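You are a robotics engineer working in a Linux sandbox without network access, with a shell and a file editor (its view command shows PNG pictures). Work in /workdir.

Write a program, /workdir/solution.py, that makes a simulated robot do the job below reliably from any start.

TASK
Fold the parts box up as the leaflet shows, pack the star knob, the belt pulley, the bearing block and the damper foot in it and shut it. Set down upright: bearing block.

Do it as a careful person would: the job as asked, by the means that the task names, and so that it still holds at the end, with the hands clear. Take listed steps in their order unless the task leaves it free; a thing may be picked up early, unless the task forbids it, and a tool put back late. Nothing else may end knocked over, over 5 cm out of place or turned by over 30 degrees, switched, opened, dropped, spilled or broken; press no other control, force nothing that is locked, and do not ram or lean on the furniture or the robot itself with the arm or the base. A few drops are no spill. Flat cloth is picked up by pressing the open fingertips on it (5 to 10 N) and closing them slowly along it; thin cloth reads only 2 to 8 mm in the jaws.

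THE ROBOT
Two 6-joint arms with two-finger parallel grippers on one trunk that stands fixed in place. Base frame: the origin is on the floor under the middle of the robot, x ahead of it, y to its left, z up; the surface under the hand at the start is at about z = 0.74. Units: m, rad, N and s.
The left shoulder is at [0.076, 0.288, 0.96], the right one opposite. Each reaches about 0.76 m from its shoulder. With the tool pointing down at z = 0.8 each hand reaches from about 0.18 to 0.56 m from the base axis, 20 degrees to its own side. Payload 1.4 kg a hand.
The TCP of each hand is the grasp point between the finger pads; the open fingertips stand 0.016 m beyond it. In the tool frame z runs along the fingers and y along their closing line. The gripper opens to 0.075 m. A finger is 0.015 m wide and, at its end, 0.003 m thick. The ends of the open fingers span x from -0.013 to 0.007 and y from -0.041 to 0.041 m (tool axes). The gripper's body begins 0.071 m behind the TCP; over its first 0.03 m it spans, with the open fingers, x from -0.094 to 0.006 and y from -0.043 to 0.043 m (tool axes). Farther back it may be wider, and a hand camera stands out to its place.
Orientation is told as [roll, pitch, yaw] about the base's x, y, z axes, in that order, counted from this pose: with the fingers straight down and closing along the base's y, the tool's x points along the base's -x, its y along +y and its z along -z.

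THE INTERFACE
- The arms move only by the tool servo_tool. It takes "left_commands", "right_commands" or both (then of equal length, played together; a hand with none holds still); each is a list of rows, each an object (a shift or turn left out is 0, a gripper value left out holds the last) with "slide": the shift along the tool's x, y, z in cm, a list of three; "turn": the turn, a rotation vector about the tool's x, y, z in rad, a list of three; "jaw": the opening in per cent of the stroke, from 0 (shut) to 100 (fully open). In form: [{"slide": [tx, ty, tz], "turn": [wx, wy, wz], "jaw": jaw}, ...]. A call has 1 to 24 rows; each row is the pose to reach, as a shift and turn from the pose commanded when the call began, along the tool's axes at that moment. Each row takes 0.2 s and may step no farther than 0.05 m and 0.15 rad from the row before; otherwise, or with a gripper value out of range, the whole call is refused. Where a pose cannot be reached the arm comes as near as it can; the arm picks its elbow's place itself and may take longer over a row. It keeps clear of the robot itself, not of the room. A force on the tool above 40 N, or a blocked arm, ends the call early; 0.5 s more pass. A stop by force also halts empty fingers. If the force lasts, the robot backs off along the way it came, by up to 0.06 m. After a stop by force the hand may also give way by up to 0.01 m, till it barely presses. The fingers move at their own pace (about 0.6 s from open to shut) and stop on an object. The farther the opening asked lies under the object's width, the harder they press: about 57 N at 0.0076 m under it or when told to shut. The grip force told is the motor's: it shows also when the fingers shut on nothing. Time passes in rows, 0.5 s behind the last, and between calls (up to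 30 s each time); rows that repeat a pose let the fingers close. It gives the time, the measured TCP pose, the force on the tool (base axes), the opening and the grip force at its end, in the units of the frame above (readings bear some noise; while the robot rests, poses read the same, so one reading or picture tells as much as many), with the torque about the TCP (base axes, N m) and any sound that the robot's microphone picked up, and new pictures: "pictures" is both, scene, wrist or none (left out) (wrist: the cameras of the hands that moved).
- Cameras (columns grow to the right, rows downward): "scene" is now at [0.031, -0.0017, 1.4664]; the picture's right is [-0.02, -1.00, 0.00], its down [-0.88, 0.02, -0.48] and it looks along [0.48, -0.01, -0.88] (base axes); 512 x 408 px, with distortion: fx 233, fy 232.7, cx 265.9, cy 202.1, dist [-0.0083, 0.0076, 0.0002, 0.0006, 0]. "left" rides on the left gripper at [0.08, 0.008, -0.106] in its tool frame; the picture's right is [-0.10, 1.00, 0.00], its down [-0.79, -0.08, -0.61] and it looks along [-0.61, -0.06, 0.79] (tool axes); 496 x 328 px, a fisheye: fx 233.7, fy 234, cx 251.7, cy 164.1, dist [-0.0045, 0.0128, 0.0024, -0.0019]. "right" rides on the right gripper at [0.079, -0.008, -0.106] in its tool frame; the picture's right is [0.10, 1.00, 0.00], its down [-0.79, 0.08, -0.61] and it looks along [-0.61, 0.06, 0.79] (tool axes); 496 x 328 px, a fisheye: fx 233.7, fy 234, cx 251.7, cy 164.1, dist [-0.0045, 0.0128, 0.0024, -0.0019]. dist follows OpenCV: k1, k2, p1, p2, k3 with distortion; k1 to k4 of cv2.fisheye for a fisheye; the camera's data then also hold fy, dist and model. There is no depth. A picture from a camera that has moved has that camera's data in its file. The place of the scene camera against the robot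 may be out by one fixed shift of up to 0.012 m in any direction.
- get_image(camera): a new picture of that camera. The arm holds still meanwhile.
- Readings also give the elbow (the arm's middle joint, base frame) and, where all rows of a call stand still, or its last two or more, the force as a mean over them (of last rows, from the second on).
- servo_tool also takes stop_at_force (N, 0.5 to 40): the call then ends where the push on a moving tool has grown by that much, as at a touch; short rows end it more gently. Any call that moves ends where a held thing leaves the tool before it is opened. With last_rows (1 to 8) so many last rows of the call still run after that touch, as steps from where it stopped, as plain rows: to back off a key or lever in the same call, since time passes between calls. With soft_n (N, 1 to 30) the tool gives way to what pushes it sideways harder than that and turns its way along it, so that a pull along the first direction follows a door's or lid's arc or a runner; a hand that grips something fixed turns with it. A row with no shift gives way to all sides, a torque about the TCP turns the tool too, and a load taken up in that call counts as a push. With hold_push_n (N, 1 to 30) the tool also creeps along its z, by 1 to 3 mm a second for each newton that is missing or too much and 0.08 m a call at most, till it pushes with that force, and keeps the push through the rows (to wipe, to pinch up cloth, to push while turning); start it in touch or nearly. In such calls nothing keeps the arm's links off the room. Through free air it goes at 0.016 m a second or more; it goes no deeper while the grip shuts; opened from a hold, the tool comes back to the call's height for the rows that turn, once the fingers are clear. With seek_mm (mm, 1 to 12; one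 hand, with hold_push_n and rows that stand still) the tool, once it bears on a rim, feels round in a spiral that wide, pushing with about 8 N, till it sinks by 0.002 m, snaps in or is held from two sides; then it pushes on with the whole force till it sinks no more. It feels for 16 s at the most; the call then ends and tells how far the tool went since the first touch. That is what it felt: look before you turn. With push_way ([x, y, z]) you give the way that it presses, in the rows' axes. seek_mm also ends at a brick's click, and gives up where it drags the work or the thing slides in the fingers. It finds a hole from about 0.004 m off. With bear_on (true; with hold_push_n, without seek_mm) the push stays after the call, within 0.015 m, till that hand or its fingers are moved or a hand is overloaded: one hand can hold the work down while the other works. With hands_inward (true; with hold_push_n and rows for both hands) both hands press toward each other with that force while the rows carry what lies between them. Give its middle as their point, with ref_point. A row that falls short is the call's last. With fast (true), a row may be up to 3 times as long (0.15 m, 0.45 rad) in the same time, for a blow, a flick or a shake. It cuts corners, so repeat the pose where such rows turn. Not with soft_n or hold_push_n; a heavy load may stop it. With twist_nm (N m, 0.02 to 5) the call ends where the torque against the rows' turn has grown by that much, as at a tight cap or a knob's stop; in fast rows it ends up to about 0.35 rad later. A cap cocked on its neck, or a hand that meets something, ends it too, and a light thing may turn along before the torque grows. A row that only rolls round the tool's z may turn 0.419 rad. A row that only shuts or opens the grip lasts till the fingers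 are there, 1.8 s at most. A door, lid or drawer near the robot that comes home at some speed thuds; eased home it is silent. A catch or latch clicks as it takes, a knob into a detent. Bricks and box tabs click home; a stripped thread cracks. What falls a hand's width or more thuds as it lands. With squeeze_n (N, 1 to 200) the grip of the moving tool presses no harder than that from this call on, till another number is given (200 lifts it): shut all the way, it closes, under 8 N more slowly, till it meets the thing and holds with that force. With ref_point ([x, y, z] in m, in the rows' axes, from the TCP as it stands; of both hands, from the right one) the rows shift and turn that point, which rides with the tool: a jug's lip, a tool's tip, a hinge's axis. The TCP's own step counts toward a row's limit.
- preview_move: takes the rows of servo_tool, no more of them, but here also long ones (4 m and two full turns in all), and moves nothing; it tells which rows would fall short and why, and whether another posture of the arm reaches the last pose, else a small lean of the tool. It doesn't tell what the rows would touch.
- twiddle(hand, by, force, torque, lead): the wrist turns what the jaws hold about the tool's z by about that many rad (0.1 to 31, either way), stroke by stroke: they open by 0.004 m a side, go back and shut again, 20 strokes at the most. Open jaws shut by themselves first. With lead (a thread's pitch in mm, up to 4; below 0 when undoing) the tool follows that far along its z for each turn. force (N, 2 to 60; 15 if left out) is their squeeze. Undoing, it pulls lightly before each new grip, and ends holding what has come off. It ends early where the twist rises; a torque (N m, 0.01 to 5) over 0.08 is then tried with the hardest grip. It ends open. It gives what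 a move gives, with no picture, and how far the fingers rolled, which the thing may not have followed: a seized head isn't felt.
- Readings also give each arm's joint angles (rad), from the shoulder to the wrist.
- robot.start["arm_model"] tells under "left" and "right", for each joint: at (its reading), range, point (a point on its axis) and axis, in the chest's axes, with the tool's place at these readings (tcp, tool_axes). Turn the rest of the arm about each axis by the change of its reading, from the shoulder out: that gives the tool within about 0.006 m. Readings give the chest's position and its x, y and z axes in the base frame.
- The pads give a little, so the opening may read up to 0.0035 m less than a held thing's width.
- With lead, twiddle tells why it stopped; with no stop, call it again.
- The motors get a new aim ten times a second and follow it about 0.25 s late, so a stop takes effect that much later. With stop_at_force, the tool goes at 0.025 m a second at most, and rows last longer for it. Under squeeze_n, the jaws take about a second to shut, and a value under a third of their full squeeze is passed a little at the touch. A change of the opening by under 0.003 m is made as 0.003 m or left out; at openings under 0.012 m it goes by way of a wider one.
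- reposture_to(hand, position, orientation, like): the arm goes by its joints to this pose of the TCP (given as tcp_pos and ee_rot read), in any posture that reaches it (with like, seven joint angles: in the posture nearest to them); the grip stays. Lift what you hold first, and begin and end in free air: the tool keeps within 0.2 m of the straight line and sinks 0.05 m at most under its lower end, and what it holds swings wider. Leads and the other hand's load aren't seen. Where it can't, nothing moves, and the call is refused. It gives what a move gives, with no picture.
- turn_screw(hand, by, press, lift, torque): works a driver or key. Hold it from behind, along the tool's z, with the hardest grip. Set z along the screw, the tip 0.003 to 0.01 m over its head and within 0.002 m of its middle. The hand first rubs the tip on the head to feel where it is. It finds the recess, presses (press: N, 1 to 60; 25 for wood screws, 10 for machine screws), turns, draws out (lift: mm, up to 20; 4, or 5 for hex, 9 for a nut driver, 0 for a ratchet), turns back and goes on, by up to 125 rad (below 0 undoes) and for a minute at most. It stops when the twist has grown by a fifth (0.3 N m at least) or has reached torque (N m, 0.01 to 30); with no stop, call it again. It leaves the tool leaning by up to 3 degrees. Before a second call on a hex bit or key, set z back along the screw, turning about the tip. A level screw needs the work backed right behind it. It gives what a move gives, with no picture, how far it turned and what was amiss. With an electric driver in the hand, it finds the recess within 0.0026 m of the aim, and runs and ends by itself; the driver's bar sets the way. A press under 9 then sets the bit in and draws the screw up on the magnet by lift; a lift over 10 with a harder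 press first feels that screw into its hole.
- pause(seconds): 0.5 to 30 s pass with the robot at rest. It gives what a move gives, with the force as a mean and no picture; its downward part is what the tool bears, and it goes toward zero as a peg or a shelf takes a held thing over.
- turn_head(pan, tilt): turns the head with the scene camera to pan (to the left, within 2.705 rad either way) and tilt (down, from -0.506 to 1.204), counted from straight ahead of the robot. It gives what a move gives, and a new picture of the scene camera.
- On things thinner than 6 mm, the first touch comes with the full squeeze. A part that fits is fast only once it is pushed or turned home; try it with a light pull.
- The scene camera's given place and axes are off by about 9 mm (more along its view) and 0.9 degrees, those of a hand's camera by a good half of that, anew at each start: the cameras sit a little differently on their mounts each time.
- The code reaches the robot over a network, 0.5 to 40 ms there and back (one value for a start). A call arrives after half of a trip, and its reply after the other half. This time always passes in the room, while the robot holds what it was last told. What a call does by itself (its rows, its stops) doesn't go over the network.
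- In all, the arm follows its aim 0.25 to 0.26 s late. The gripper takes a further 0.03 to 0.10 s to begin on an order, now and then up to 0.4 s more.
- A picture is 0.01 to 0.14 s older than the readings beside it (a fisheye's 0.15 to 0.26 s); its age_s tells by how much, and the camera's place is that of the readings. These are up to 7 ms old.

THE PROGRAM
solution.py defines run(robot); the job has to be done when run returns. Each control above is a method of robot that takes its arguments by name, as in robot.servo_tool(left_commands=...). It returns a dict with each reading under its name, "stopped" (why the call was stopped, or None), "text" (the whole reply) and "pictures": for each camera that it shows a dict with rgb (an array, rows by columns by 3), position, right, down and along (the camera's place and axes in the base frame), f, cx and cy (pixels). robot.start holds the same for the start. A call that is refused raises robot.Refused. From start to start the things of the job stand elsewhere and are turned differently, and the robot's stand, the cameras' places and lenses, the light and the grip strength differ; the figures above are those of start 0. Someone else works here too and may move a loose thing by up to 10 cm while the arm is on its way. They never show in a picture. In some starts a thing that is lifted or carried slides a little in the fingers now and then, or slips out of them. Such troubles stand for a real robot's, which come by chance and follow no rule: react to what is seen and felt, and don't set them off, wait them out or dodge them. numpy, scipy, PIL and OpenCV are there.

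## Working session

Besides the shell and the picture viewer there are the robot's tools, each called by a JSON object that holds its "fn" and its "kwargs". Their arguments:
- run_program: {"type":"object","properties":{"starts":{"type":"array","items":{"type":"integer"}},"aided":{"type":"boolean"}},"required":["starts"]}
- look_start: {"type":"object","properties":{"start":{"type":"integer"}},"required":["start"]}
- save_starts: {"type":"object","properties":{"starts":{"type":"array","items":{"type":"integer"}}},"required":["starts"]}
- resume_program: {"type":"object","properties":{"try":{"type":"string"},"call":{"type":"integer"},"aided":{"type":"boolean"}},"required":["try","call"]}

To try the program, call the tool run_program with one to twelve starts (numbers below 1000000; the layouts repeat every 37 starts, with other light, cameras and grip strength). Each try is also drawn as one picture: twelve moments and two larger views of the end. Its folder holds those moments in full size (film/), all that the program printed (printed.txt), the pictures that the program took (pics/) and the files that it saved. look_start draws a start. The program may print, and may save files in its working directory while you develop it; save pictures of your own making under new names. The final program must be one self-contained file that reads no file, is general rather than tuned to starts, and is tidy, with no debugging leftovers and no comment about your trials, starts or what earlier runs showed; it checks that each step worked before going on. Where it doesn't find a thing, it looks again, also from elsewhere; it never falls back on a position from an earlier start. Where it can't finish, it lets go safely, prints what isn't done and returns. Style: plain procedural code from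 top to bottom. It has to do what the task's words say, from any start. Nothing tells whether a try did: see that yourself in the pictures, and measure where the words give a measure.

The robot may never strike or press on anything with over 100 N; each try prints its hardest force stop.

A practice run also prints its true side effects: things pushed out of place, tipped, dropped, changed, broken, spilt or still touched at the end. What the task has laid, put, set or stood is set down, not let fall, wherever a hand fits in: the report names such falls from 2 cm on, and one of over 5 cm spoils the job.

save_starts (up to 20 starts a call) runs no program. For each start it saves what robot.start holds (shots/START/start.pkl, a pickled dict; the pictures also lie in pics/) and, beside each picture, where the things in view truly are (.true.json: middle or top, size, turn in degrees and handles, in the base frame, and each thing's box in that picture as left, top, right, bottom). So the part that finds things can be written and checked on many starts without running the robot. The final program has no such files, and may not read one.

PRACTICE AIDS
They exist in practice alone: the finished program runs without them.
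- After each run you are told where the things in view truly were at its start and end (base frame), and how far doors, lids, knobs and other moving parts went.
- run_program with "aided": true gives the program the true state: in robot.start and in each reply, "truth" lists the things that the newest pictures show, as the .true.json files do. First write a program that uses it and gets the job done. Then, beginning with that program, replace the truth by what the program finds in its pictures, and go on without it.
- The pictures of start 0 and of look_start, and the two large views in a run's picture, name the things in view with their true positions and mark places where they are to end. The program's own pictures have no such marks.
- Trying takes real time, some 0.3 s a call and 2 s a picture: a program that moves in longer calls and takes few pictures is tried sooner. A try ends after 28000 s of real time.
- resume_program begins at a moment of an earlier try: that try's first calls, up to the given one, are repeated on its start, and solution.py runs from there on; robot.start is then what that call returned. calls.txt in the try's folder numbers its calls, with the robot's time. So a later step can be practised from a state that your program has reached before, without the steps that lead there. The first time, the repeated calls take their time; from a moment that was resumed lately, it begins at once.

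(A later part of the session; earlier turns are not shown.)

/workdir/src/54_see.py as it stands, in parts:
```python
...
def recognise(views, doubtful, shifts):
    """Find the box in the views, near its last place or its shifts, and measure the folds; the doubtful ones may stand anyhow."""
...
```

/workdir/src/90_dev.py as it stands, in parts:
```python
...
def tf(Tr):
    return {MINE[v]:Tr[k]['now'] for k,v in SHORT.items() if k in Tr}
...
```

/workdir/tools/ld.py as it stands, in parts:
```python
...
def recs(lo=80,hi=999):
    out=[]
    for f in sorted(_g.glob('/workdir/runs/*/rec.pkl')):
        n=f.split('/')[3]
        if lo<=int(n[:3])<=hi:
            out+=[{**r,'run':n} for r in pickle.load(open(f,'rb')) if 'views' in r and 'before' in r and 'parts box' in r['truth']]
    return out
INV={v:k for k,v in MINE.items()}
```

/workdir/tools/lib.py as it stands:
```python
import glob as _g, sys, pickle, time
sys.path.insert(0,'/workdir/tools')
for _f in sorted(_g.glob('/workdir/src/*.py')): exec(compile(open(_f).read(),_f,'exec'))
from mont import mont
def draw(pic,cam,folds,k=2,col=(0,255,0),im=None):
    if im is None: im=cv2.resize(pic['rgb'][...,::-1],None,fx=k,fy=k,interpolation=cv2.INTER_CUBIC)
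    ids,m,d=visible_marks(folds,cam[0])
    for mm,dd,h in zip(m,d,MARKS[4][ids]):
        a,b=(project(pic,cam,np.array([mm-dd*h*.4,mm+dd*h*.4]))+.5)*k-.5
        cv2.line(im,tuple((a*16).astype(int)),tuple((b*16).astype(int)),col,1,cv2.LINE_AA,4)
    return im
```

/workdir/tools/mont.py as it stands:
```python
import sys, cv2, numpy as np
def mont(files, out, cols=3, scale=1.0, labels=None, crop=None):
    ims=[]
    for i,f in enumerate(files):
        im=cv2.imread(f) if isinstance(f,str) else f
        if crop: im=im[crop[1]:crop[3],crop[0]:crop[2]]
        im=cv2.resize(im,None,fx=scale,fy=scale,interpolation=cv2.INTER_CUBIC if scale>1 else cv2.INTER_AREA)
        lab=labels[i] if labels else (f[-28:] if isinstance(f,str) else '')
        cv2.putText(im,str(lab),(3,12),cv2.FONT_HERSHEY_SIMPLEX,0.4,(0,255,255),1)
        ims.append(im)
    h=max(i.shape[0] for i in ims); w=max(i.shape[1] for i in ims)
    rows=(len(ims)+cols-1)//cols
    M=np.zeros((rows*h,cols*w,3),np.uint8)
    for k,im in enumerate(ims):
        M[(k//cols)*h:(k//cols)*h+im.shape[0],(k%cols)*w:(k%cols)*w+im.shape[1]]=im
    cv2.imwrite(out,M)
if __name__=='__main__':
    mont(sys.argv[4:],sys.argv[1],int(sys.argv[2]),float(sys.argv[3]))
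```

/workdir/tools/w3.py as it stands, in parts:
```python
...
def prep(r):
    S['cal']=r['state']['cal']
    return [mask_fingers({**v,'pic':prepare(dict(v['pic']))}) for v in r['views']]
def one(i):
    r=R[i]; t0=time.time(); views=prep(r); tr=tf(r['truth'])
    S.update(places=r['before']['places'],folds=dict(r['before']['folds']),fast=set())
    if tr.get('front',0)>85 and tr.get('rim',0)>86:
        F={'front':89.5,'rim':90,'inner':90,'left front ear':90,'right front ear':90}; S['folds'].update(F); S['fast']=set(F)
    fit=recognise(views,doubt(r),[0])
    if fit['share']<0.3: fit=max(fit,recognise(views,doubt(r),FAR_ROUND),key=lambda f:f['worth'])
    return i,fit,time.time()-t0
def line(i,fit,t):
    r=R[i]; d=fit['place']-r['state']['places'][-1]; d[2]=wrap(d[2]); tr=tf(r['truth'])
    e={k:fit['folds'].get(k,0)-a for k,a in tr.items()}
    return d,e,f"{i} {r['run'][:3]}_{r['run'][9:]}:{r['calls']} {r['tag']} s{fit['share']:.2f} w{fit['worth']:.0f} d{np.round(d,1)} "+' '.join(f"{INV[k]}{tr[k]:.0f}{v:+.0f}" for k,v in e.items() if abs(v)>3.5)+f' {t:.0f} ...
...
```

```bash
cd /workdir && cat src/60_fold.py src/80_shut.py
```

```text
# ---------------------------------------------------------------- folding the walls
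# Card keeps about 0.6 of a bend that is held for some seconds, so each crease is bent well beyond its final angle.

TILTS = (0, 8, 16, 24, 31)


def fold(name):
    return S['folds'].get(name, 0)


def floor_hold(hand, x, y, R=None):
    """Poses for shut fingertips that hold the box down by its floor."""
    if R is None:
        R = easiest(hand, [rx(t) @ ry(-26 * SIDE[hand]) @ rz(90) for t in TILTS], lambda R: [pose((x, y, z), R) for z in (3, 75)])
    return lambda z=3, push=(0, 0, 0): pose((x, y, z), R, corner(R), 0, push)


def edge_finger(s, R):
    """Poses for the inner fingertip at a side's edge: on an arc about a hinge, pushing toward the hinge and along the arc."""
    def arc(a, radius, inward=0, along=0, hinge=86.5, up=0):
        point = (s * (hinge + radius * cos(a) + 1.5 * sin(a)), 0, 1.5 + radius * sin(a) - 1.5 * cos(a) + up)
        return pose(point, R, corner(R, -15 * s), 30, (-s * (inward * cos(a) + along * sin(a)), 0, along * cos(a) - inward * sin(a)))
    return arc


def crease_side(s, attempt):
    """Pin a side wall to the table and lift the blank by its opposite edge, so that the wall stays a little raised.

    A flat edge is taken along by friction, the hand turning with it; a raised one lets the finger under.
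    """
    hand, other, pin = HAND[-s], HAND[s], floor_hold(HAND[s], 101 * s, 0)
    flat = fold(hand + ' side') < 8
    radius, push = (216, 9 + 2 * attempt) if flat else (205, 0.5)

    def finger(tilt, a):
        return edge_finger(-s, rz(8 * s) @ rx(tilt) @ ry(-s * (15 - 0.85 * a if flat else 35)) @ rz(90))

    tilt = easiest(hand, (6, 14, 22), lambda t: [finger(t, a)(a, 216, hinge=-86.5) for a in (0, 38)])
    arc = finger(tilt, 0)
    travel(70, **{other: pin(15), hand: arc(0, 52, up=12)})
    settle(hand)
    go(other, pin(), pin(push=(0, 0, -20)), step=10)
    go(hand, *([arc(0, 49), arc(0, 49, 0, -2), arc(0, 42, 4, -2), arc(0, 42, push, -2)] if flat else [arc(0, 51, up=3), arc(0, 38, up=3)]), step=5)
    move(**{other: [pin(push=(-0.4 * s * push, 0, -22))], hand: [arc(0, radius, push, -7 * flat, -86.5, 3 - 3 * flat)]})
    go(hand, *[finger(tilt, a)(a, radius, push, 1, -86.5) for a in (1, 10, 20, 29, 38)], step=20)
    call('pause', seconds=4)
    go(hand, *[finger(tilt, a)(a, radius, push * a / 30, 0, -86.5) for a in (30, 20, 12)], finger(tilt, 10)(10, 232, hinge=-86.5, up=25), step=15)
    go(other, pin(), pin(15), pin(60), step=10)
    S['folds'][other + ' side'] = 18


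def fold_side(s, attempt):
    """Get a finger under a side wall's edge and bend the wall far in."""
    hand, other, name = HAND[s], HAND[-s], HAND[s] + ' side'
    straighten(flat_place())
    hold = floor_hold(other, 45 if s < 0 else -36, 0)
    tilt = easiest(hand, TILTS, lambda t: [pose((x * s, 0, z), rx(t) @ ry(by * s) @ rz(90), (0, -15 * s, 16))
                                           for x, z, by in ((120, 70, 35), (55, 20, 44))])
    arc = edge_finger(s, rx(tilt) @ ry(35 * s) @ rz(90))

    def over(a, push):
        return against(name, {name: a}, (s * 120.5, 0), rx(tilt) @ ry((35 + max(a - 85, 0) / 7) * s) @ rz(90), 30, -s, push)

    top = 156 + (np.clip(1.5 * (86 - fold(name)), 0, 10) if fold(name) > 70 else 0)
    travel(85, **{other: hold(10), hand: arc(0, 52, up=12)})
    go(other, hold(), hold(push=(0, 0, -22)), step=10)
    go(hand, arc(0, 50, up=3), arc(0, 38, 2, up=3), arc(15, 38, 3, 2), arc(30, 36, 2, 3), step=6)
    go(hand, *[arc(a, 33, 0, 4) for a in range(45, 80, 10)], *[over(a, 4) for a in range(85, 136, 10)], over(147, 10), over(top, 12), STAY, step=8)
    call('pause', seconds=6)
    go(hand, *[over(a, 0) for a in range(145, 80, -15)], arc(0, 34, up=70), step=12)
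    go(other, hold(), hold(70))
    S['folds'].update({name: 86, hand + ' front ear': -15, hand + ' back ear': -15})


def sweep_ear(hand, name, at_angle):
    """Bend an ear far in with the shut fingertips; at_angle(angle, push, off) gives their pose."""
    first, top = fold(name) - 14, 152 + (np.clip(86 - fold(name), 0, 8) if fold(name) > 65 else 0)
    travel(100, **{hand: at_angle(first, 0, 10)})
    go(hand, *[at_angle(a, 1, 0) for a in np.linspace(first, top, int((top - first) / 8) + 2)], step=10)
    call('pause', seconds=6)
    go(hand, *[at_angle(a, 0, 0) for a in np.linspace(top, 72, 9)], shifted(at_angle(72, 0, 2), (0, 0, 65)), step=15)
    S['folds'][name] = 84


def fold_front_ear(s, attempt):
    """The ear is started with the fingertips alone, low down; else the side leans in and the ear catches on the front wall."""
    hand, other, name = HAND[s], HAND[-s], HAND[s] + ' front ear'
    straighten(flat_place())
    hold = floor_hold(other, -28 * s, 25)

    def touch(a, R, push=0, off=0):
        late = np.clip((a - 50) / 40, 0, 1)
        return against(name, {**S['folds'], name: a}, (s * (96 + 20 * late), -116.2 + 10 * late), sided(s, R), 0, 0, push, off)

    def starting(*tilts):
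        return lambda a, *args: touch(a, rx(np.interp(a, (0, 44), tilts)) @ ry(32) @ rz(np.interp(a, (0, 44), (76, 48))), *args)

    def sweeping(back, yaw):
        return lambda a, *args: touch(a, rx(14 - back + max(a, 0) / 7.5) @ ry(31 - max(a, 0) / 11.5) @ rz(128 + yaw + max(a, 0) / 2.9), *args)

    start = easiest(hand, [starting(*c) for c in ((-4, 6), (-8, 3), (-12, 0))], lambda at: [at(a) for a in (-25, 0, 20, 44)])
    sweep = easiest(hand, [sweeping(*c) for c in ((0, 0), (6, 0), (6, 15), (12, 10), (-4, -10))[attempt:]], lambda at: [at(a) for a in (10, 50, 90, 150)])
    ready = (start if fold(name) < 25 else sweep)(fold(name) - 14, 0, 10)
    travel(85, **{other: hold(10), hand: shifted(ready, (0, 0, 75))})
    go(other, hold(), hold(push=(0, 0, -15)), step=10)
    if fold(name) < 25:
        go(hand, ready)
        go(hand, *[start(a, 1) for a in np.linspace(fold(name) - 8, 44, 9)], *[STAY] * 6, start(25), start(8, 0, 8), step=10)
        S['folds'][name] = 24
    sweep_ear(hand, name, sweep)
    go(other, hold(), hold(70))


def take_wall(hand, y, tilt):
    """Grip the side wall on the hand's own side from above. Gives a function for the grip's pose."""
    s = -SIDE[hand]
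    R = easiest(hand, [rx(tilt + more) @ rz(90) for more in (0, 6)], lambda R: [pose((86 * s, y, z), R) for z in (10, 60)])

    def grip(opening=0):
        return pose((86 * s, y, 25), R, (0, 0, 0), opening)

    travel(90, **{hand: shifted(grip(26), (0, 0, 50))})
    settle(hand)
    go(hand, grip(26), step=15)
    jaws(**{hand: 0})
    if not 0.5 < gap(hand) < 8:
        raise Trouble('the side wall is not between the fingers')
    return grip


def leave_wall(hand, grip):
    jaws(**{hand: 26})
    go(hand, shifted(grip(26), (0, 0, 55)))


def slide_box(hand, grip, goal):
    """Bring the box, held by a wall, to another place."""
    S['places'].append(goal)
    go(hand, shifted(grip(), (0, 0, 1)), grip(), step=15)


def straighten(goal):
    """If the box has slid off its work place, take it by the left wall and bring it back."""
    off = S['places'][-1] - goal
    if fold('left side') > 70 and (norm(off[:2]) > 16 or abs(wrap(off[2])) > 7):
        travel(right=aside('right'))
        grip = take_wall('left', 0, 5)
        slide_box('left', grip, goal)
        leave_wall('left', grip)
        look()


def nudge_right_side():
    """Push the right side wall fully upright, so that its ear lies below the rim."""
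    def at_angle(R, a, off=0):
        return against('right side', {'right side': a}, (121, -30), R, 0, 0, 0, off)

    R = easiest('right', [rx(t) @ ry(32) @ rz(90) for t in TILTS], lambda R: [shifted(at_angle(R, 75, 8), (0, 0, z)) for z in (0, 50)])
    travel(85, right=at_angle(R, 75, 8))
    go('right', at_angle(R, 88), at_angle(R, 97), STAY, at_angle(R, 75, 8), shifted(at_angle(R, 75, 8), (15, 0, 50)), step=6)


def crease_front(attempt):
    """Tip the box forward, so that the table bends the front wall up and a finger can get under it."""
    travel(right=aside('right'))
    grip = take_wall('left', -38, -15)
    slide_box('left', grip, work_place('front'))
    if fold('front') < 15:
        top = 50 + 4 * attempt
        go('left', *[pitched(grip(), a, 3) for a in np.linspace(0, top, 5)], step=10)
        call('pause', seconds=3)
        go('left', *[pitched(grip(), a, 1) for a in np.linspace(top, 0, 6)], step=15)
        S['folds']['front'] = 22
    nudge_right_side()
    leave_wall('left', grip)


def roll_front(attempt):
    """Raise the front wall, roll the inner wall over the ears and squeeze the two together."""
    straighten(work_place('front'))
    hold = floor_hold('left', -38, 32, lean(-158, 25, 43))
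    x, out = easiest('right', ((35, 28), (39, 31)), lambda c: [pose((c[0], -68, z), ry(c[1]) @ rz(180)) for z in (5, 50)])
    leaning, upright = ry(out) @ lean(-90, 8, 180), ry(out) @ rz(180)

    def under(front, rim, inner, along, push=2):
        opening = np.clip(front * 0.6, 14, 46) if rim < 10 else 46 - rim / 18
        return against('inner', {'front': front, 'rim': rim, 'inner': inner}, (x, -121.5 - along), leaning, opening, -1, push)

    def astride(opening, z, push=0):
        return pose((x, -74, z), upright, corner(upright, opening / 2), opening, (0, 0, -push))

    travel(100, left=hold(10), right=pose((x, -174, 17), leaning, (0, -7, 16), 14))
    go('left', hold(), hold(push=(0, 0, -20)), step=10)
    go('right', pose((x, -71 - 90 * cos(fold('front')), 12), leaning, (0, -7, 16), 14), step=8)
    go('right', *[under(*key) for key in ((45, 6, 5, 27), (70, 8, 7, 30), (88, 8, 7, 33), (90, 15, 12, 33, 4), (90, 35, 13, 33, 4),
                                          (90, 55, 14, 31, 4), (90, 75, 15, 28, 5))], step=6)
    S['folds'].update(front=90, rim=80, inner=100)
    go('right', astride(37, 40, 7), astride(35, 31, 7), astride(33, 22, 6), astride(31, 12, 5), astride(30, 3.5, 4), STAY, step=5, squeeze_n=200)
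    go('right', astride(20, 3.5, 2), astride(10, 3.5, 2), step=3)
    jaws(200, right=6)
    press = rim_press('left', -62, 33)
    go('left', hold(), shifted(hold(54), (-26, 0, 0)), shifted(press(62), (-25, 45, 0)), press(56))
    settle('left')
    go('left', press(49), press(47, 10), press(46, 22), step=10)
    for opening in (10.5, 13, 6) * 3:
        if S['heard'].count('click') < 2:
            jaws(200, right=opening)
    wide = 24 if 'click' in S['heard'] else 50
    move(right=[(*astride(10, 5)[:2], wide, NO_LOAD)] + [STAY] * 3, left=[press(46, 28)])
    move(right=[backed(astride(10, 5), 90, wide)], left=[STAY])
    go('left', press(47), shifted(press(80), (-30, 0, 20)))


def rim_press(hand, x, out):
    """Poses for shut fingertips that bear on the front wall's rim."""
    R = easiest(hand, [rx(t) @ ry(-SIDE[hand] * (out + t / 2)) @ rz(90) for t in (0, 5, 10, 15, 20)], lambda R: [pose((x, -68, z), R) for z in (45, 80)])
    return lambda z, push=0: pose((x, -65.5, z), R, jaw=0, push=(0, 0, -push))


def press_rim(hand, press):
    """Press the rim until the inner wall's tabs click into the floor."""
    settle(hand)
    go(hand, press(49), press(47, 10), press(46, 20), press(46, 28), STAY, STAY, step=10)
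    call('pause', seconds=2)
    go(hand, press(47), press(80), step=10)
    S['folds'].update(front=90, rim=90, inner=90)


def seat_front(attempt):
    press = rim_press('left', (-30, 10, -50)[attempt % 3], 10)
    travel(80, right=aside('right'), left=press(56))
    press_rim('left', press)


def fold_back_ear(s, attempt):
    hand, other, name = HAND[s], HAND[-s], HAND[s] + ' back ear'
    turns = [rx(t) @ turn(np.radians([25, 28, 0] if s > 0 else [3, -15, 0])) @ rz(78) for t in TILTS]
    travel(**{hand: aside(hand)})
    grip = take_wall(other, -30, 10) if s > 0 else take_wall(other, -15, 30)
    slide_box(other, grip, work_place('lid'))
    R = easiest(hand, turns, lambda R: [pose((x * s, y, z), R) for x, y in ((108, 105), (70, 110)) for z in (20, 80)])
    sweep_ear(hand, name, lambda a, push, off: against(name, {**S['folds'], name: a}, (108 * s, 106.2), R, 0, 0, push, off))
    travel(**{hand: aside(hand)})
    leave_wall(other, grip)


# ---------------------------------------------------------------- folding the lid

def wing_grip(s, folds, opening=0):
    heading = 70 if s > 0 else np.interp(S['places'][-1][1], (100, 225), (66, 47))
    return pinch(HAND[s] + ' wing', folds, (105 * s, 200), -90 - s * heading, s, opening)


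def flap_grip(folds, opening=0):
    return pinch('flap', folds, (-42, 270), -56, -1, opening)


UPRIGHT = {'back': 72, 'lid': 18}


def raise_lid():
    """The left hand tips the box a little; the right one forks the right wing, raises back wall and lid, and grips the wing."""
    travel(right=aside('right'))
    grip = take_wall('left', -30, 10)
    slide_box('left', grip, work_place('lid'))
    start, end = turn(np.radians([32, 46, 0])) @ rz(60), here()[1].T @ wing_grip(1, UPRIGHT)[1] @ DOWN

    def fork(tip, angle, off=0):
        late = (angle / 90) ** 2
        R = rx(-tip) @ blend(start, end, late)
        return pitched(against('right wing', {'back': 0.8 * angle, 'lid': 0.2 * angle}, (96 - 8 * late, 182 + 15 * late), R, 60 - 40 * late, -1, min(angle / 10, 1.5), off), tip)

    go('left', pitched(grip(), 18), step=15)
    travel(120, right=shifted(fork(18, 0, 6), (45, 0, 0)))
    go('right', fork(18, 0, 6), step=15)
    steps = ((18, 0), (18, 8), (9, 20), (0, 34), (0, 45), (0, 60), (0, 70), (0, 80), (0, 90))
    S['folds'].update(UPRIGHT)
    move(left=[pitched(grip(), tip) for tip, _ in steps], right=[fork(*key) for key in steps], step=15)
    go('right', wing_grip(1, S['folds'], 14))
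    jaws(right=0)
    if not 0.5 < gap('right') < 8:
        raise Trouble('the right wing is not between the fingers')
    steps = np.linspace(S['places'][-1], work_place('wings'), 4)[1:]
    for place in steps:
        S['places'].append(place)
        move(left=[grip()], right=[wing_grip(1, S['folds'])], step=15)
    leave_wall('left', grip)
    go('left', shifted(grip(), (-70, -15, 75), 34))


def swing_wing(s):
    hand, name, top = HAND[s], HAND[s] + ' wing', 112
    go(hand, *[wing_grip(s, {**UPRIGHT, name: a}) for a in np.linspace(0, top, 10)], STAY, step=15)
    call('pause', seconds=5)
    go(hand, *[wing_grip(s, {**UPRIGHT, name: a}) for a in np.linspace(top, 62, 5)], step=15)
    S['folds'][name] = 62


def take_edge(hand, grip, what):
    """Come at a panel from its free edge and grip it."""
    travel(backed(grip, 45)[0][2] - TABLE, **{hand: backed(grip, 45, 34)})
    settle(hand)
    go(hand, backed(grip, 0, 34), step=15)
    jaws(**{hand: 0})
    if not 0.5 < gap(hand) < 8:
        raise Trouble(what + ' is not between the fingers')


def fold_lid(attempt):
    """Raise the lid and crease its wings and its flap."""
    raise_lid()
    take_edge('left', wing_grip(-1, S['folds']), 'the left wing')
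    swing_wing(-1)
    swing_wing(1)
    jaws(left=22)
    go('left', backed(wing_grip(-1, S['folds'], 22), 45))
    take_edge('left', flap_grip(UPRIGHT), 'the flap')
    jaws(right=22)
    go('right', backed(wing_grip(1, S['folds'], 22), 45))
    hold = floor_hold('right', 32, -30, rx(22) @ ry(24) @ rz(90))
    travel(120, right=hold(15))
    go('right', hold(), hold(push=(0, 0, -14)), step=10)
    S['folds'].update(back=52, lid=0)
    go('left', *[flap_grip({'back': 72 - 20 * t, 'lid': 18 - 16 * t, 'flap': 112 * t}) for t in np.linspace(0, 1, 10)], STAY, step=15)
    call('pause', seconds=5)
    go('left', flap_grip({'back': 52, 'flap': 90}), flap_grip({'back': 50, 'flap': 65}), step=15)
    S['folds'].update(back=40, lid=14, flap=63)
    jaws(left=30)
    move(left=[backed(flap_grip({'back': 50, 'flap': 65}, 30), 50)], right=[hold(), hold(70)])


def work_place(stage):
    """Where the box is to stand: as far right as the things there allow, and far enough from the table's edge."""
    least, over_edge, beside = {'flat': (402, 100, 160), 'front': (432, 112, 122), 'lid': (365, 74, 132),
                                'wings': (360, 47, 120), 'shut': (385, 80, 104)}[stage]
    y = max(S['taken'] + beside, 70)
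    least += np.interp(y, (130, 230), (18, 0)) * (stage in ('flat', 'front'))
    return vec(max(least, S['edge'] + over_edge), y, -90 + (min(8 + y / 16, 17) if stage == 'wings' else 0))


# ---------------------------------------------------------------- shutting

def lid_folds(angle, wings=60):
    """The folds with the lid turned by angle from lying flat behind the box (180: shut)."""
    back = min(angle, 90)
    return {**S['folds'], 'back': back, 'lid': angle - back, 'left wing': wings, 'right wing': wings}


def astride(angle, wings, down=3, inward=0, ahead=6, up=0):
    """The right hand with one fingertip on the flap's root and the other on the right wing."""
    folds = lid_folds(angle, wings)
    on_top = spot('lid', folds, 50, 247.1) + [0, -ahead, up]
    return two_tips(spot('right wing', folds, 103.7, 212.8), on_top, vec(-inward, 0, 0), vec(0, 0, -down), 5)


def straddle(angle, wings, down=0, inward=0, off=0):
    """The left hand with one fingertip on the lid and the other on the left wing."""
    folds = lid_folds(angle, wings)
    on_lid, on_wing = spot('lid', folds, -56, 204.8, -off), spot('left wing', folds, -103.7, 208.8)
    return two_tips(on_lid + [0, 5, 0], on_wing + [0, 5, 0], vec(0, 0, -down), vec(inward, 0, 0), 8)


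def on_lid(angle, along, down=0, ahead=0, off=0):
    """The left hand's shut fingertips bearing on the lid."""
    R = rx(8) @ ry(-26) @ rz(90)
    return pose(spot('lid', lid_folds(angle), -36, 114.8 + along, -off), R, corner(R), 0, (0, -ahead, -down))


def stand_lid():
    """The left hand holds the front wall; the right one pushes the lid over the vertical and pins it by the flap's root."""
    low, high = turn(np.radians([21, 44, 0])) @ rz(65), rx(5) @ ry(45) @ rz(90)
    R = ry(-30)

    def front(opening=0, down=0):
        return pose((-42, -68.2, 29), R, corner(R), opening, (0, 0, -down))

    def behind(angle, x, along, opening, push, off=0):
        return against('lid', lid_folds(angle), (x, 114.8 + along), blend(low, high, (angle - 45) / 50), opening, 1, push, off)

    def on_flap(angle, along, down, up=0):
        return pose(spot('flap', lid_folds(angle), 54, 247.1 + along) + UP * up, high, (0, 30, 16), 60, (0, 0, -down))

    first = behind(max(fold('back') + fold('lid') / 2 - 5, 39), 66, 55, 0, 0, 6)
    travel(100, left=backed(front(26), 45), right=shifted(first, (50, 0, 0)))
    settle('left')
    go('left', front(26), step=12)
    jaws(left=0)
    if not 5 < gap('left') < 16:
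        raise Trouble('the front wall is not between the fingers')
    move(left=[front(0, 5)], right=[first], step=15)
    settle('right')
    keys = ((55, 66, 60, 0, 2), (70, 64, 72, 0, 2), (85, 60, 92, 20, 2), (100, 56, 108, 50, 2), (112, 54, 120, 60, 1.5))
    S['folds'].update(back=90, lid=26)
    go('right', *[behind(*key) for key in keys], step=12)
    go('right', on_flap(113, 0, 0, 8), on_flap(113, 7, 0, 3), on_flap(116, 6, 3.5), step=12)
    jaws(left=26)
    go('left', backed(front(26), 30), pose((-100, -75, 75), R @ rz(15), jaw=0), pose((-160, -75, 80), R @ rz(55)), step=20)


def wings_in():
    """Press both wings in beyond a right angle and lower the lid until they are between the side walls."""
    def play(*keys):
        move(right=[astride(angle, wings, right, inward, 4, up) for angle, wings, inward, right, up, _, _ in keys],
             left=[straddle(angle, wings - 8, left, inward * 0.9, off) for angle, wings, inward, _, _, left, off in keys], step=6)

    rest = min(fold('left wing'), fold('right wing'), 64)
    ready = straddle(122, rest - 15, off=8)
    move(right=[astride(118, rest - 15), astride(122, rest - 8)], left=[shifted(ready, (-50, 10, 25)), ready], step=20)
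    settle('left')
    play((122, rest, 0, 3, 0, 0, 6), (122, 83, 2, 3, 0, 0, 4), (123, 105, 4.5, 3, 0, 0, 2), (125, 105, 4.5, 3, 0, 1, 0), (127, 105, 4.5, 1.5, 9, 2.5, 0))
    S['folds'].update({'lid': 64, 'left wing': 90, 'right wing': 90})
    play((135, 105, 4.5, 1.5, 9, 2.5, 0), (143, 105, 4.5, 1, 9, 2.5, 0), (151, 102, 4, 1, 9, 2.5, 0))
    play((153, 82, 0, 0, 9, 3, 0), (154, 72, 0, 0, 9, 3, 0), (155, 70, 0, 1, 1, 1, 0))
    go('left', shifted(straddle(155, 60), (0, 0, 28)), on_lid(156, 34, off=22), on_lid(156, 34, off=2), on_lid(156, 34, 3), step=12)
    right = (*aim('right'), None, NO_LOAD)
    go('right', shifted(right, (20, 0, 25)), shifted(right, (40, -50, 30), 0), step=15)
    S['folds']['lid'] = 67


def flap_in():
    """The left hand bears on the lid near its hinge while the right one pushes the flap behind the front wall."""
    def tuck(angle, flap, push=0, along=26, off=0):
        return against('flap', {**lid_folds(angle), 'flap': flap}, (-15, 247.1 + along), rx(20) @ ry(40) @ rz(180), 0, 0, push, off)

    ready = tuck(157, min(fold('flap'), 60) - 8, off=6)
    go('right', shifted(ready, (0, -12, 20)), ready, step=20)
    settle('right')
    move(right=[tuck(157, 62), tuck(157, 76, 2), tuck(158, 90, 3.5, 27), tuck(159, 114, 5, 28), STAY],
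         left=[on_lid(156, 34, 3), on_lid(156, 34, 3, 1), on_lid(156, 34, 4, 2), on_lid(156, 34, 5.5, 3)], step=4)
    move(right=[tuck(163, 112, 5, 25), tuck(169, 104, 5, 16)], left=[on_lid(163, 34, 13, 3), on_lid(170, 34, 17, 3)], step=3)
    S['folds'].update(lid=80, flap=90)
    go('right', tuck(169, 97, 0, 15, 10), shifted(tuck(169, 97, 0, 15, 25), (10, 0, 10)), step=8)
    travel(right=look_pose('right'))


def press_lid():
    go('left', on_lid(168, 34, off=6), on_lid(165, 100, off=8), on_lid(168, 100, 2), on_lid(173, 100, 5), STAY, step=8)
    blocked = (where('left')[0] - aim('left')[0])[2] > 5
    if not blocked:
        go('left', on_lid(177, 100, 6), on_lid(180, 100, 7), STAY, step=4)
        call('pause', seconds=6)
    go('left', on_lid(170, 100), on_lid(170, 100, off=45), step=10)
    S['folds']['lid'] = 75 if blocked else 90


def shut_lid(attempt):
    stand_lid()
    wings_in()
    flap_in()
    press_lid()
```

```bash
cd /workdir && cat src/70_pack.py; cat tools/w3.py tools/ld.py tools/w4.py
```

```text
# ---------------------------------------------------------------- the parts
# A part's place is x, y and the direction of its long side. It is seen as the union of a few convex bodies.

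def rings(*sizes):
    return np.array([(radius * cos(a), radius * sin(a), z) for radius, z in sizes for a in range(0, 360, 20)])


def prism(*profile):
    return np.array([(x * s, y, z) for x, z in profile for s in (1, -1) for y in (13, -13)], float)


BLOCK, KNOB = 'bearing block', 'star knob'
PARTS = {BLOCK: (28, [prism((25, 0), (25, 7)), prism((14.5, 7), (14.5, 20), (7, 28))]),
         'damper foot': (41, [rings((21, 0), (21, 5), (14.5, 24))]),
         'belt pulley': (44, [rings((22, 0), (22, 22))]),
         KNOB: (42, [])}
FOOT = TABLE + 3.5
SPOTS = np.array([(x, y, 0) for y in (27, -25) for x in (-41, 41)], float)


def tints(pic):
    """The picture's colours, counted from those of the table."""
    red, yellow, light = colours(cv2.GaussianBlur(pic['rgb'].astype(np.float32), (0, 0), 0.7))
    wood = (abs(red - 0.25) < 0.2) & (abs(yellow - 0.42) < 0.28) & (light > 3.6)
    return [c - (np.median(c[wood]) if wood.any() else usual) for c, usual in ((red, 0.2), (yellow, 0.33), (light, 4.9))]


def find_knob(pic, cam, near):
    """Look for the knob's brass dot inside its dark head. Gives how plainly it shows (0 to 1) and the knob's place."""
    X, Y = np.meshgrid(np.arange(S['edge'] - 30, 720, 1.5), np.arange(-400, 450, 1.5))
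    uv = project(pic, cam, np.stack([X, Y, 0 * X + FOOT + 24], -1))
    _, yellow, light = [cv2.GaussianBlur(sample(c, uv), (0, 0), 1) for c in tints(pic)]

    def around(layer, radius):
        return np.array([np.roll(layer, (round(radius * cos(a) / 1.5), round(radius * sin(a) / 1.5)), (0, 1)) for a in range(0, 360, 30)])

    head = around(light, 11.5).max(0)
    signs = [(light - head) / 0.2, (yellow - around(yellow, 11.5).mean(0)) / 0.12, (around(light, 32).mean(0) - head) / 0.3, -head / 0.5]
    plain = np.min(signs, 0) * (1 if near is None else np.hypot(X - near[0], Y - near[1]) < 130)
    best = plain.argmax()
    dot = np.maximum(yellow + light - (yellow + light).flat[best] * 0.5 - (around(yellow, 11.5).mean(0) + head).flat[best] * 0.5, 0)
    dot = dot * (np.hypot(X - X.flat[best], Y - Y.flat[best]) < 8) + 1e-12
    return min(plain.flat[best], 1), vec(np.average(X, weights=dot), np.average(Y, weights=dot), 0)


def silhouette(name, pic, cam, place):
    image = np.zeros(pic['rgb'].shape[:2], np.uint8)
    for body in PARTS[name][1]:
        uv = project(pic, cam, body @ rz(place[2]).T + [*place[:2], FOOT])
        cv2.fillConvexPoly(image, cv2.convexHull(np.round(uv * 16).astype(np.int32)), 1, shift=4)
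    return image


def centroid(image):
    m = cv2.moments(image)
    return vec(m['m10'], m['m01']) / max(m['m00'], 1)


def fit_part(name, pic, cam, blob, place):
    """Shift the part until its silhouette is centred on a blob. Gives their overlap (0 to 1) and the place."""
    for _ in range(3):
        uv = project(pic, cam, vec(*place[:2], FOOT + 12) + np.eye(3)[[2, 0, 1]] * [1, 1, 0])
        step = np.linalg.lstsq((uv[1:] - uv[0]).T, centroid(blob) - centroid(silhouette(name, pic, cam, place)), rcond=None)[0]
        place = place + [*np.clip(step, -25, 25), 0]
    own = silhouette(name, pic, cam, place)
    return (own & blob).sum() / (own | blob).sum(), place


def find_part(name, pic, cam, near=None):
    """The blob of the part's colour that is most like it (within 0.13 m of near): their overlap and the part's place."""
    if name == KNOB:
        return find_knob(pic, cam, near)
    red, yellow, _ = tints(pic)
    mask = {BLOCK: red < -0.42, 'damper foot': (red > 0.3) & (yellow < 0.06), 'belt pulley': (red > 0.16) & (yellow > 0.12)}[name]
    mask = cv2.morphologyEx(mask.astype(np.uint8), cv2.MORPH_OPEN, disc(3))
    labels = np.zeros(mask.shape, np.float32)
    for i, contour in enumerate(cv2.findContours(mask, cv2.RETR_EXTERNAL, cv2.CHAIN_APPROX_NONE)[0]):
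        cv2.drawContours(labels, [contour], 0, i + 1, cv2.FILLED)
    top = sample(labels, project(pic, cam, np.stack([MAP_X, MAP_Y, 0 * MAP_X + FOOT + 14], -1)), cv2.INTER_NEAREST).astype(int)
    best = 0, None
    for i in np.nonzero(abs(np.bincount(top.ravel()) * CELL ** 2 - 2700) < 2200)[0]:
        xy, blob = vec(MAP_X[top == i].mean(), MAP_Y[top == i].mean()), (labels == i).astype(np.uint8)
        if S['edge'] - 30 < xy[0] < 720 and (near is None or norm(xy - near[:2]) < 130):
            fit = max((fit_part(name, pic, cam, blob, vec(*xy, yaw)) for yaw in range(0, 180 if name == BLOCK else 1, 15)), key=lambda f: f[0])
            if name == BLOCK:
                fit = max((fit_part(name, pic, cam, blob, fit[1] + [0, 0, more]) for more in range(-9, 10, 3)), key=lambda f: f[0])
            best = max(best, fit, key=lambda f: f[0])
    return best


def hand_camera(view):
    position, R = expected_camera(view, S['cal'][view['hand']], (0, 0, 0))
    return position + UP * TABLE, R


def peek(hand, p):
    """Take a picture from a pose of one hand, with the other out of the way. Gives it and the camera's place."""
    if norm(aim(OTHER[hand])[0] - parked(OTHER[hand])[0]) > 30:
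        park(OTHER[hand])
    travel(110, **{hand: p})
    settle(hand)
    view, = snap(hand)
    return view['pic'], hand_camera(view)


def survey_parts():
    """Find the loose parts: with the head camera, and those hidden from it with a hand's."""
    def note(pic, cam):
        for name in PARTS:
            if name not in S['parts']:
                overlap, place = find_part(name, pic, cam)
                if overlap > 0.55:
                    S['parts'][name] = place
        return len(S['parts']) == len(PARTS)

    last, S['parts'] = S['parts'], {name: S['parts'][name] for name in S['packed']}
    park(*SIDE)
    for pan, tilt in (S['gaze'], (-0.25, 1.1)):
        pic = call('turn_head', pan=pan, tilt=tilt)['pictures']['scene']
        position, R = camera_of(pic)
        if note(pic, (position + S['gaze shift'], R)):
            return
    loose = [p for name, p in {**last, **S['parts']}.items() if name not in S['packed']]
    points = [np.mean(loose, 0) - [30, 0, 0]] * bool(loose) + [S['places'][-1]] + [vec(x, S['taken'] - 70) for x in (260, 400, 540)]
    for point in points:
        choices = [(hand, holding(point, yaw, by, 150, 75)) for by in (0, -12, 15) for yaw in range(0, 360, 30) for hand in SIDE]
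        if note(*peek(*max(choices, key=lambda c: min(room(c[0], [c[1]]), 0.4)))):
            return


# ---------------------------------------------------------------- packing
# The hand leans about its closing line only, and as much when it sets a part down as when it took it.

SHELL = np.vstack([grid(np.linspace(-94, 6, 8), np.linspace(-45, 45, 7), [-71]), grid(np.linspace(-94, 6, 6), [-55, 55], [-85, -110, -140]),
                   grid([-94, 6], np.linspace(-45, 45, 5), [-90, -115, -140]), grid([30, 65, 102], [-22, 0, 22], [-95, -115, -135])])
LEANS = (12, 20, 0, 28, 36, -12, -20)
CARRY = 59


def holding(xy, yaw, lean_by, up=0, opening=None):
    """The pose with the finger ends round a part that stands at xy."""
    R = rz(yaw) @ ry(-lean_by) @ DOWN
    return vec(*xy[:2], FOOT + 13.5 + up) - R @ vec(-1, 0, 11), R, opening, NO_LOAD


def clearance(p, others):
    """How far a hand stays from the box and from parts standing at the other places."""
    fingers = finger_points(p[2])[::5]
    points, spare = p[0] + np.vstack([fingers, SHELL]) @ p[1].T, np.r_[np.zeros(len(fingers)), np.full(len(SHELL), 12)]
    (c, B), least = here(), points[:, 2] * 0 + 99
    for name, (R, t) in frames(S['folds']).items():
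        if name != 'floor':
            outline, a = np.array(PANELS[name][3]), (points - c) @ (B @ R) - t @ R
            least = np.minimum(least, norm(a - np.clip(a, [*outline.min(0), 0], [*outline.max(0), 3])))
    for other in others:
        least = np.minimum(least, np.hypot(np.maximum(norm(points[:, :2] - other[:2]) - 23, 0), np.maximum(points[:, 2] - FOOT - 26, 0)))
    return (least - spare).min()


def best_turns(xy, yaws, opening, others):
    """For each hand and lean, the yaw that leaves most room for the arm and round the hand: {(hand, lean): (worth, yaw)}."""
    best = {}
    for lean_by in LEANS:
        for yaw in yaws:
            low, high = [holding(xy, yaw, lean_by, up, opening) for up in (2, CARRY + 10)]
            rooms = {hand: room(hand, [low, high]) for hand in SIDE}
            if max(rooms.values()) > 0:
                free = clearance(low, others)
                for hand in SIDE:
                    worth = min(100 * rooms[hand], 5 * free, 35) + 0.1 * min(100 * rooms[hand], 60) + 0.2 * min(free, 15) - abs(lean_by - 12) / 8
                    best[hand, lean_by] = max(best.get((hand, lean_by), (-99, 0)), (worth, yaw))
    return best


def spot_places():
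    c, B = here()
    return c + SPOTS @ B.T


def plan_packing(waiting):
    """Give each waiting part a free spot. Gives for each: spot, hand, lean, yaw at the part, yaw at the spot, worth."""
    spots, every = spot_places(), range(0, 360, 15)
    free = [i for i in range(4) if i not in S['packed'].values()]
    puts = {i: best_turns(spots[i], every, 54, spots[list(S['packed'].values())]) for i in free}
    plans = {}
    for name in waiting:
        place, others = S['parts'][name], [p for other, p in S['parts'].items() if other != name]
        takes = best_turns(place, place[2] + vec(0, 180, 90, 270) if name == BLOCK else every, PARTS[name][0] + 20, others)
        for i in free:
            blocked = 100 * any(norm(p[:2] - spots[i][:2]) < 44 for p in others)
            plans[name, i] = max([(i, *key, takes[key][1], puts[i][key][1], min(takes[key][0], puts[i][key][0]) - blocked)
                                  for key in takes if key in puts[i]] or [(i, 'right', 0, 0, 0, -999)], key=lambda plan: plan[-1])
    order = max(permutations(free, len(waiting)), key=lambda order: sorted(plans[pair][-1] for pair in zip(waiting, order)))
    return {name: plans[name, i] for name, i in zip(waiting, order)}


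def take_part(name, waiting, plan):
    """Hover over a part until it is seen where the hand aims, then grip it. Gives the plan that was followed."""
    width = PARTS[name][0]
    for _ in range(5):
        plan = plan or plan_packing(waiting)[name]
        _, hand, lean_by, yaw, _, worth = plan
        if worth < 0:
            raise Trouble('the %s cannot be reached' % name)
        old = S['parts'][name]
        overlap, place = find_part(name, *peek(hand, holding(old, yaw, lean_by, CARRY + 10, width + 20)), old)
        if overlap < 0.4:
            raise Trouble('the %s was not seen' % name)
        S['parts'][name], turned = place, wrap(2 * (place[2] - old[2])) / 2
        if norm(place[:2] - old[:2]) < 7 and abs(turned) < 10 and overlap > 0.7:
            break
        plan = None
    else:
        raise Trouble('the %s was not seen clearly' % name)
    go(hand, *[holding(place, yaw + turned, lean_by, up) for up in (30, 13)], step=15)
    settle(hand)
    go(hand, *[holding(place, yaw + turned, lean_by, up, width + wider) for up, wider in ((6, 20), (6, 12), (6, 12), (0, 12))])
    jaws(25, **{hand: 0})
    if abs(gap(hand) - width) > 7:
        raise Trouble('the %s is not between the fingers' % name)
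    return plan


def pack_part(name, waiting, plan):
    i, hand, lean_by, _, yaw, _ = take_part(name, waiting, plan)
    goal, held = spot_places()[i], gap(hand)
    S['carrying'] = True
    try:
        go(hand, shifted((*aim(hand), None), (0, 0, CARRY)), step=15)
        travel(**{hand: holding(goal, yaw, lean_by, CARRY)})
        settle(hand)
        go(hand, holding(goal, yaw, lean_by, 10), step=12)
        settle(hand)
        go(hand, holding(goal, yaw, lean_by, -1.5), STAY, step=4)
    finally:
        S['carrying'] = False
    if gap(hand) < held - 12:
        raise Trouble('the %s has slipped from the fingers' % name)
    jaws(25, **{hand: min(gap(hand) + 10, 56)})
    go(hand, holding(goal, yaw, lean_by, CARRY + 10), step=15)
    S['parts'][name], S['packed'][name] = vec(*goal[:2], yaw), i


def pack():
    S['parts'], S['packed'] = {}, {}
    survey_parts()
    for _ in range(10):
        waiting = [name for name in S['parts'] if name not in S['packed']]
        if len(S['packed']) == len(PARTS):
            return
        try:
            if not waiting:
                raise Trouble('a part was not found')
            plans = plan_packing(waiting)
            name = min(waiting, key=lambda name: (plans[name][-1] < 0, plans[name][-1]))
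            pack_part(name, waiting, plans[name])
        except Trouble as trouble:
            print('packing: %s' % trouble)
            let_go()
            survey_parts()
    raise Trouble('not all parts are packed')
import os; os.environ['OMP_NUM_THREADS']=os.environ['OPENBLAS_NUM_THREADS']='1'
exec(open('/workdir/tools/ld.py').read())
cv2.setNumThreads(1)
def doubt(r):
    t=r['tag'] or ''
    if t in('lid','pack','shut'): return ['back','left wing','right wing','flap']
    if "'s crease" in t: return [t[:-9]]
    if t.endswith('side'): return [t,t[:-4]+'front ear']
    if t=='front crease' and tf(r['truth']).get('inner',0)<10: return ['right side','left side','front']
    if t.endswith('ear') and (tf(r['truth']).get('inner',0)<10 or 'back' in t): return [t.split()[0]+' side',t]
    if t: return ['rim']*(not S['fast'])
    return []
def prep(r):
    S['cal']=r['state']['cal']
    return [mask_fingers({**v,'pic':prepare(dict(v['pic']))}) for v in r['views']]
def one(i):
    r=R[i]; t0=time.time(); views=prep(r); tr=tf(r['truth'])
    S.update(places=r['before']['places'],folds=dict(r['before']['folds']),fast=set())
    if tr.get('front',0)>85 and tr.get('rim',0)>86:
        F={'front':89.5,'rim':90,'inner':90,'left front ear':90,'right front ear':90}; S['folds'].update(F); S['fast']=set(F)
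    fit=recognise(views,doubt(r),[0])
    if fit['share']<0.3: fit=max(fit,recognise(views,doubt(r),FAR_ROUND),key=lambda f:f['worth'])
    return i,fit,time.time()-t0
def line(i,fit,t):
    r=R[i]; d=fit['place']-r['state']['places'][-1]; d[2]=wrap(d[2]); tr=tf(r['truth'])
    e={k:fit['folds'].get(k,0)-a for k,a in tr.items()}
    return d,e,f"{i} {r['run'][:3]}_{r['run'][9:]}:{r['calls']} {r['tag']} s{fit['share']:.2f} w{fit['worth']:.0f} d{np.round(d,1)} "+' '.join(f"{INV[k]}{tr[k]:.0f}{v:+.0f}" for k,v in e.items() if abs(v)>3.5)+f' {t:.0f}s'
if __name__=='__main__':
    R=recs(int(sys.argv[1]),int(sys.argv[2]))[::int(sys.argv[3]) if len(sys.argv)>3 else 1]
    R=[r for r in R if not(r['before']['folds'].get('inner',0)>30 and r['before'].get('shown',{}).get('inner',0)>15 and tf(r['truth']).get('front',0)<30)]
    from multiprocessing import Pool
    with Pool(2) as p: out=p.map(one,range(len(R)),1)
    import collections; E=collections.defaultdict(list); D=[]
    for i,fit,t in out:
        d,e,l=line(i,fit,t); D.append(d)
        for k,v in e.items():
            if abs(tf(R[i]['truth'])[k])>4: E[k].append(v)
        if abs(d[:2]).max()>4 or abs(d[2])>1.5 or fit['share']<.33 or max(abs(v) for k,v in e.items() if 'back ear' not in k or 'back' in (R[i]['tag'] or ''))>6: print(l)
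    print('n',len(R),'place rms',np.std(D,0),'share',np.percentile([f['share']*100 for _,f,_ in out],[0,5,50,95]),'time',np.mean([t for _,_,t in out]))
    print(' '.join(f'{INV[k]}:{np.median(v):.1f}/{np.percentile(np.abs(v),90):.1f}' for k,v in E.items()))
exec(open('/workdir/tools/lib.py').read())
def recs(lo=80,hi=999):
    out=[]
    for f in sorted(_g.glob('/workdir/runs/*/rec.pkl')):
        n=f.split('/')[3]
        if lo<=int(n[:3])<=hi:
            out+=[{**r,'run':n} for r in pickle.load(open(f,'rb')) if 'views' in r and 'before' in r and 'parts box' in r['truth']]
    return out
INV={v:k for k,v in MINE.items()}
exec(open('/workdir/tools/w3.py').read().split("if __name__")[0])
def overlay(v,cam,folds,k=3):
    pic=v['pic']; ids,uv,nm,w,tab=compare(pic,cam,folds,2)
    im=cv2.resize(pic['rgb'][...,::-1],None,fx=k,fy=k,interpolation=cv2.INTER_CUBIC)
    for p,t in zip(uv,tab): x=t.max(); cv2.circle(im,tuple(((p+.5)*k).astype(int)),1+int(abs(x)*6),(0,255,0) if x>0.02 else (0,0,255) if x<-0.02 else (255,0,0),-1)
    c=(np.median(uv,0)*k).astype(int); x0=np.clip(c[0]-280,0,496*k-560); y0=np.clip(c[1]-250,0,328*k-460)
    return im[y0:y0+460,x0:x0+560],tab.max(1).sum()
if __name__=='__main__':
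    ims=[];L=[]
    for a in sys.argv[1:]:
        run,calls=a.split(':'); n=int(run[:3]); R=[r for r in recs(n,n) if r['run'].endswith('start'+run[4:]) and r['calls']==int(calls)]
        _,fit,t=one(0); r=R[0]; views=prep(r); print(line(0,fit,t)[2])
        tr=refine(views,{'place':fit['place'],'folds':r['state']['folds'],'errors':0*fit['errors']},(),(4,2,2))
        for f,n in((fit,'fit'),(tr,'true')):
            for v,e in list(zip(views,f['errors']))[:2]:
                im,w=overlay(v,camera_at(v,f['place'],e),f['folds']); ims.append(im); L.append(f'{a} {n} {w:.1f}')
    mont(ims,'/workdir/v/a.png',4,0.85,L)
```

```bash
cd /workdir && cat tools/lib.py && cat > tools/w5.py <<'E'
exec(open('/workdir/tools/w3.py').read().split("if __name__")[0])
R=[r for r in recs(80,102) if r['tag']=='shut']
for i,r in enumerate(R):
    views=prep(r); tr=tf(r['truth'])
    _,fit,t=one(i)
    print(line(i,fit,t)[2],'| before',{INV[k]:round(r['before']['folds'].get(k,0)) for k in('back','lid','flap','left wing','right wing')},'true',{INV[k]:round(tr[k]) for k in('back','lid','flap','left wing','right wing')})
    f=recognise(views,[],[0]); print('   nodoubt',line(i,f,0)[2])
E
python tools/w5.py
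```

```text
import glob as _g, sys, pickle, time
sys.path.insert(0,'/workdir/tools')
for _f in sorted(_g.glob('/workdir/src/*.py')): exec(compile(open(_f).read(),_f,'exec'))
from mont import mont
def draw(pic,cam,folds,k=2,col=(0,255,0),im=None):
    if im is None: im=cv2.resize(pic['rgb'][...,::-1],None,fx=k,fy=k,interpolation=cv2.INTER_CUBIC)
    ids,m,d=visible_marks(folds,cam[0])
    for mm,dd,h in zip(m,d,MARKS[4][ids]):
        a,b=(project(pic,cam,np.array([mm-dd*h*.4,mm+dd*h*.4]))+.5)*k-.5
        cv2.line(im,tuple((a*16).astype(int)),tuple((b*16).astype(int)),col,1,cv2.LINE_AA,4)
    return imTraceback (most recent call last):
  File "/workdir/tools/w5.py", line 6, in <module>
    print(line(i,fit,t)[2],'| before',{INV[k]:round(r['before']['folds'].get(k,0)) for k in('back','lid','flap','left wing','right wing')},'true',{INV[k]:round(tr[k]) for k in('back','lid','flap','left wing','right wing')})
                                                                                                                                                                ~~^^^
KeyError: 'lid'
```

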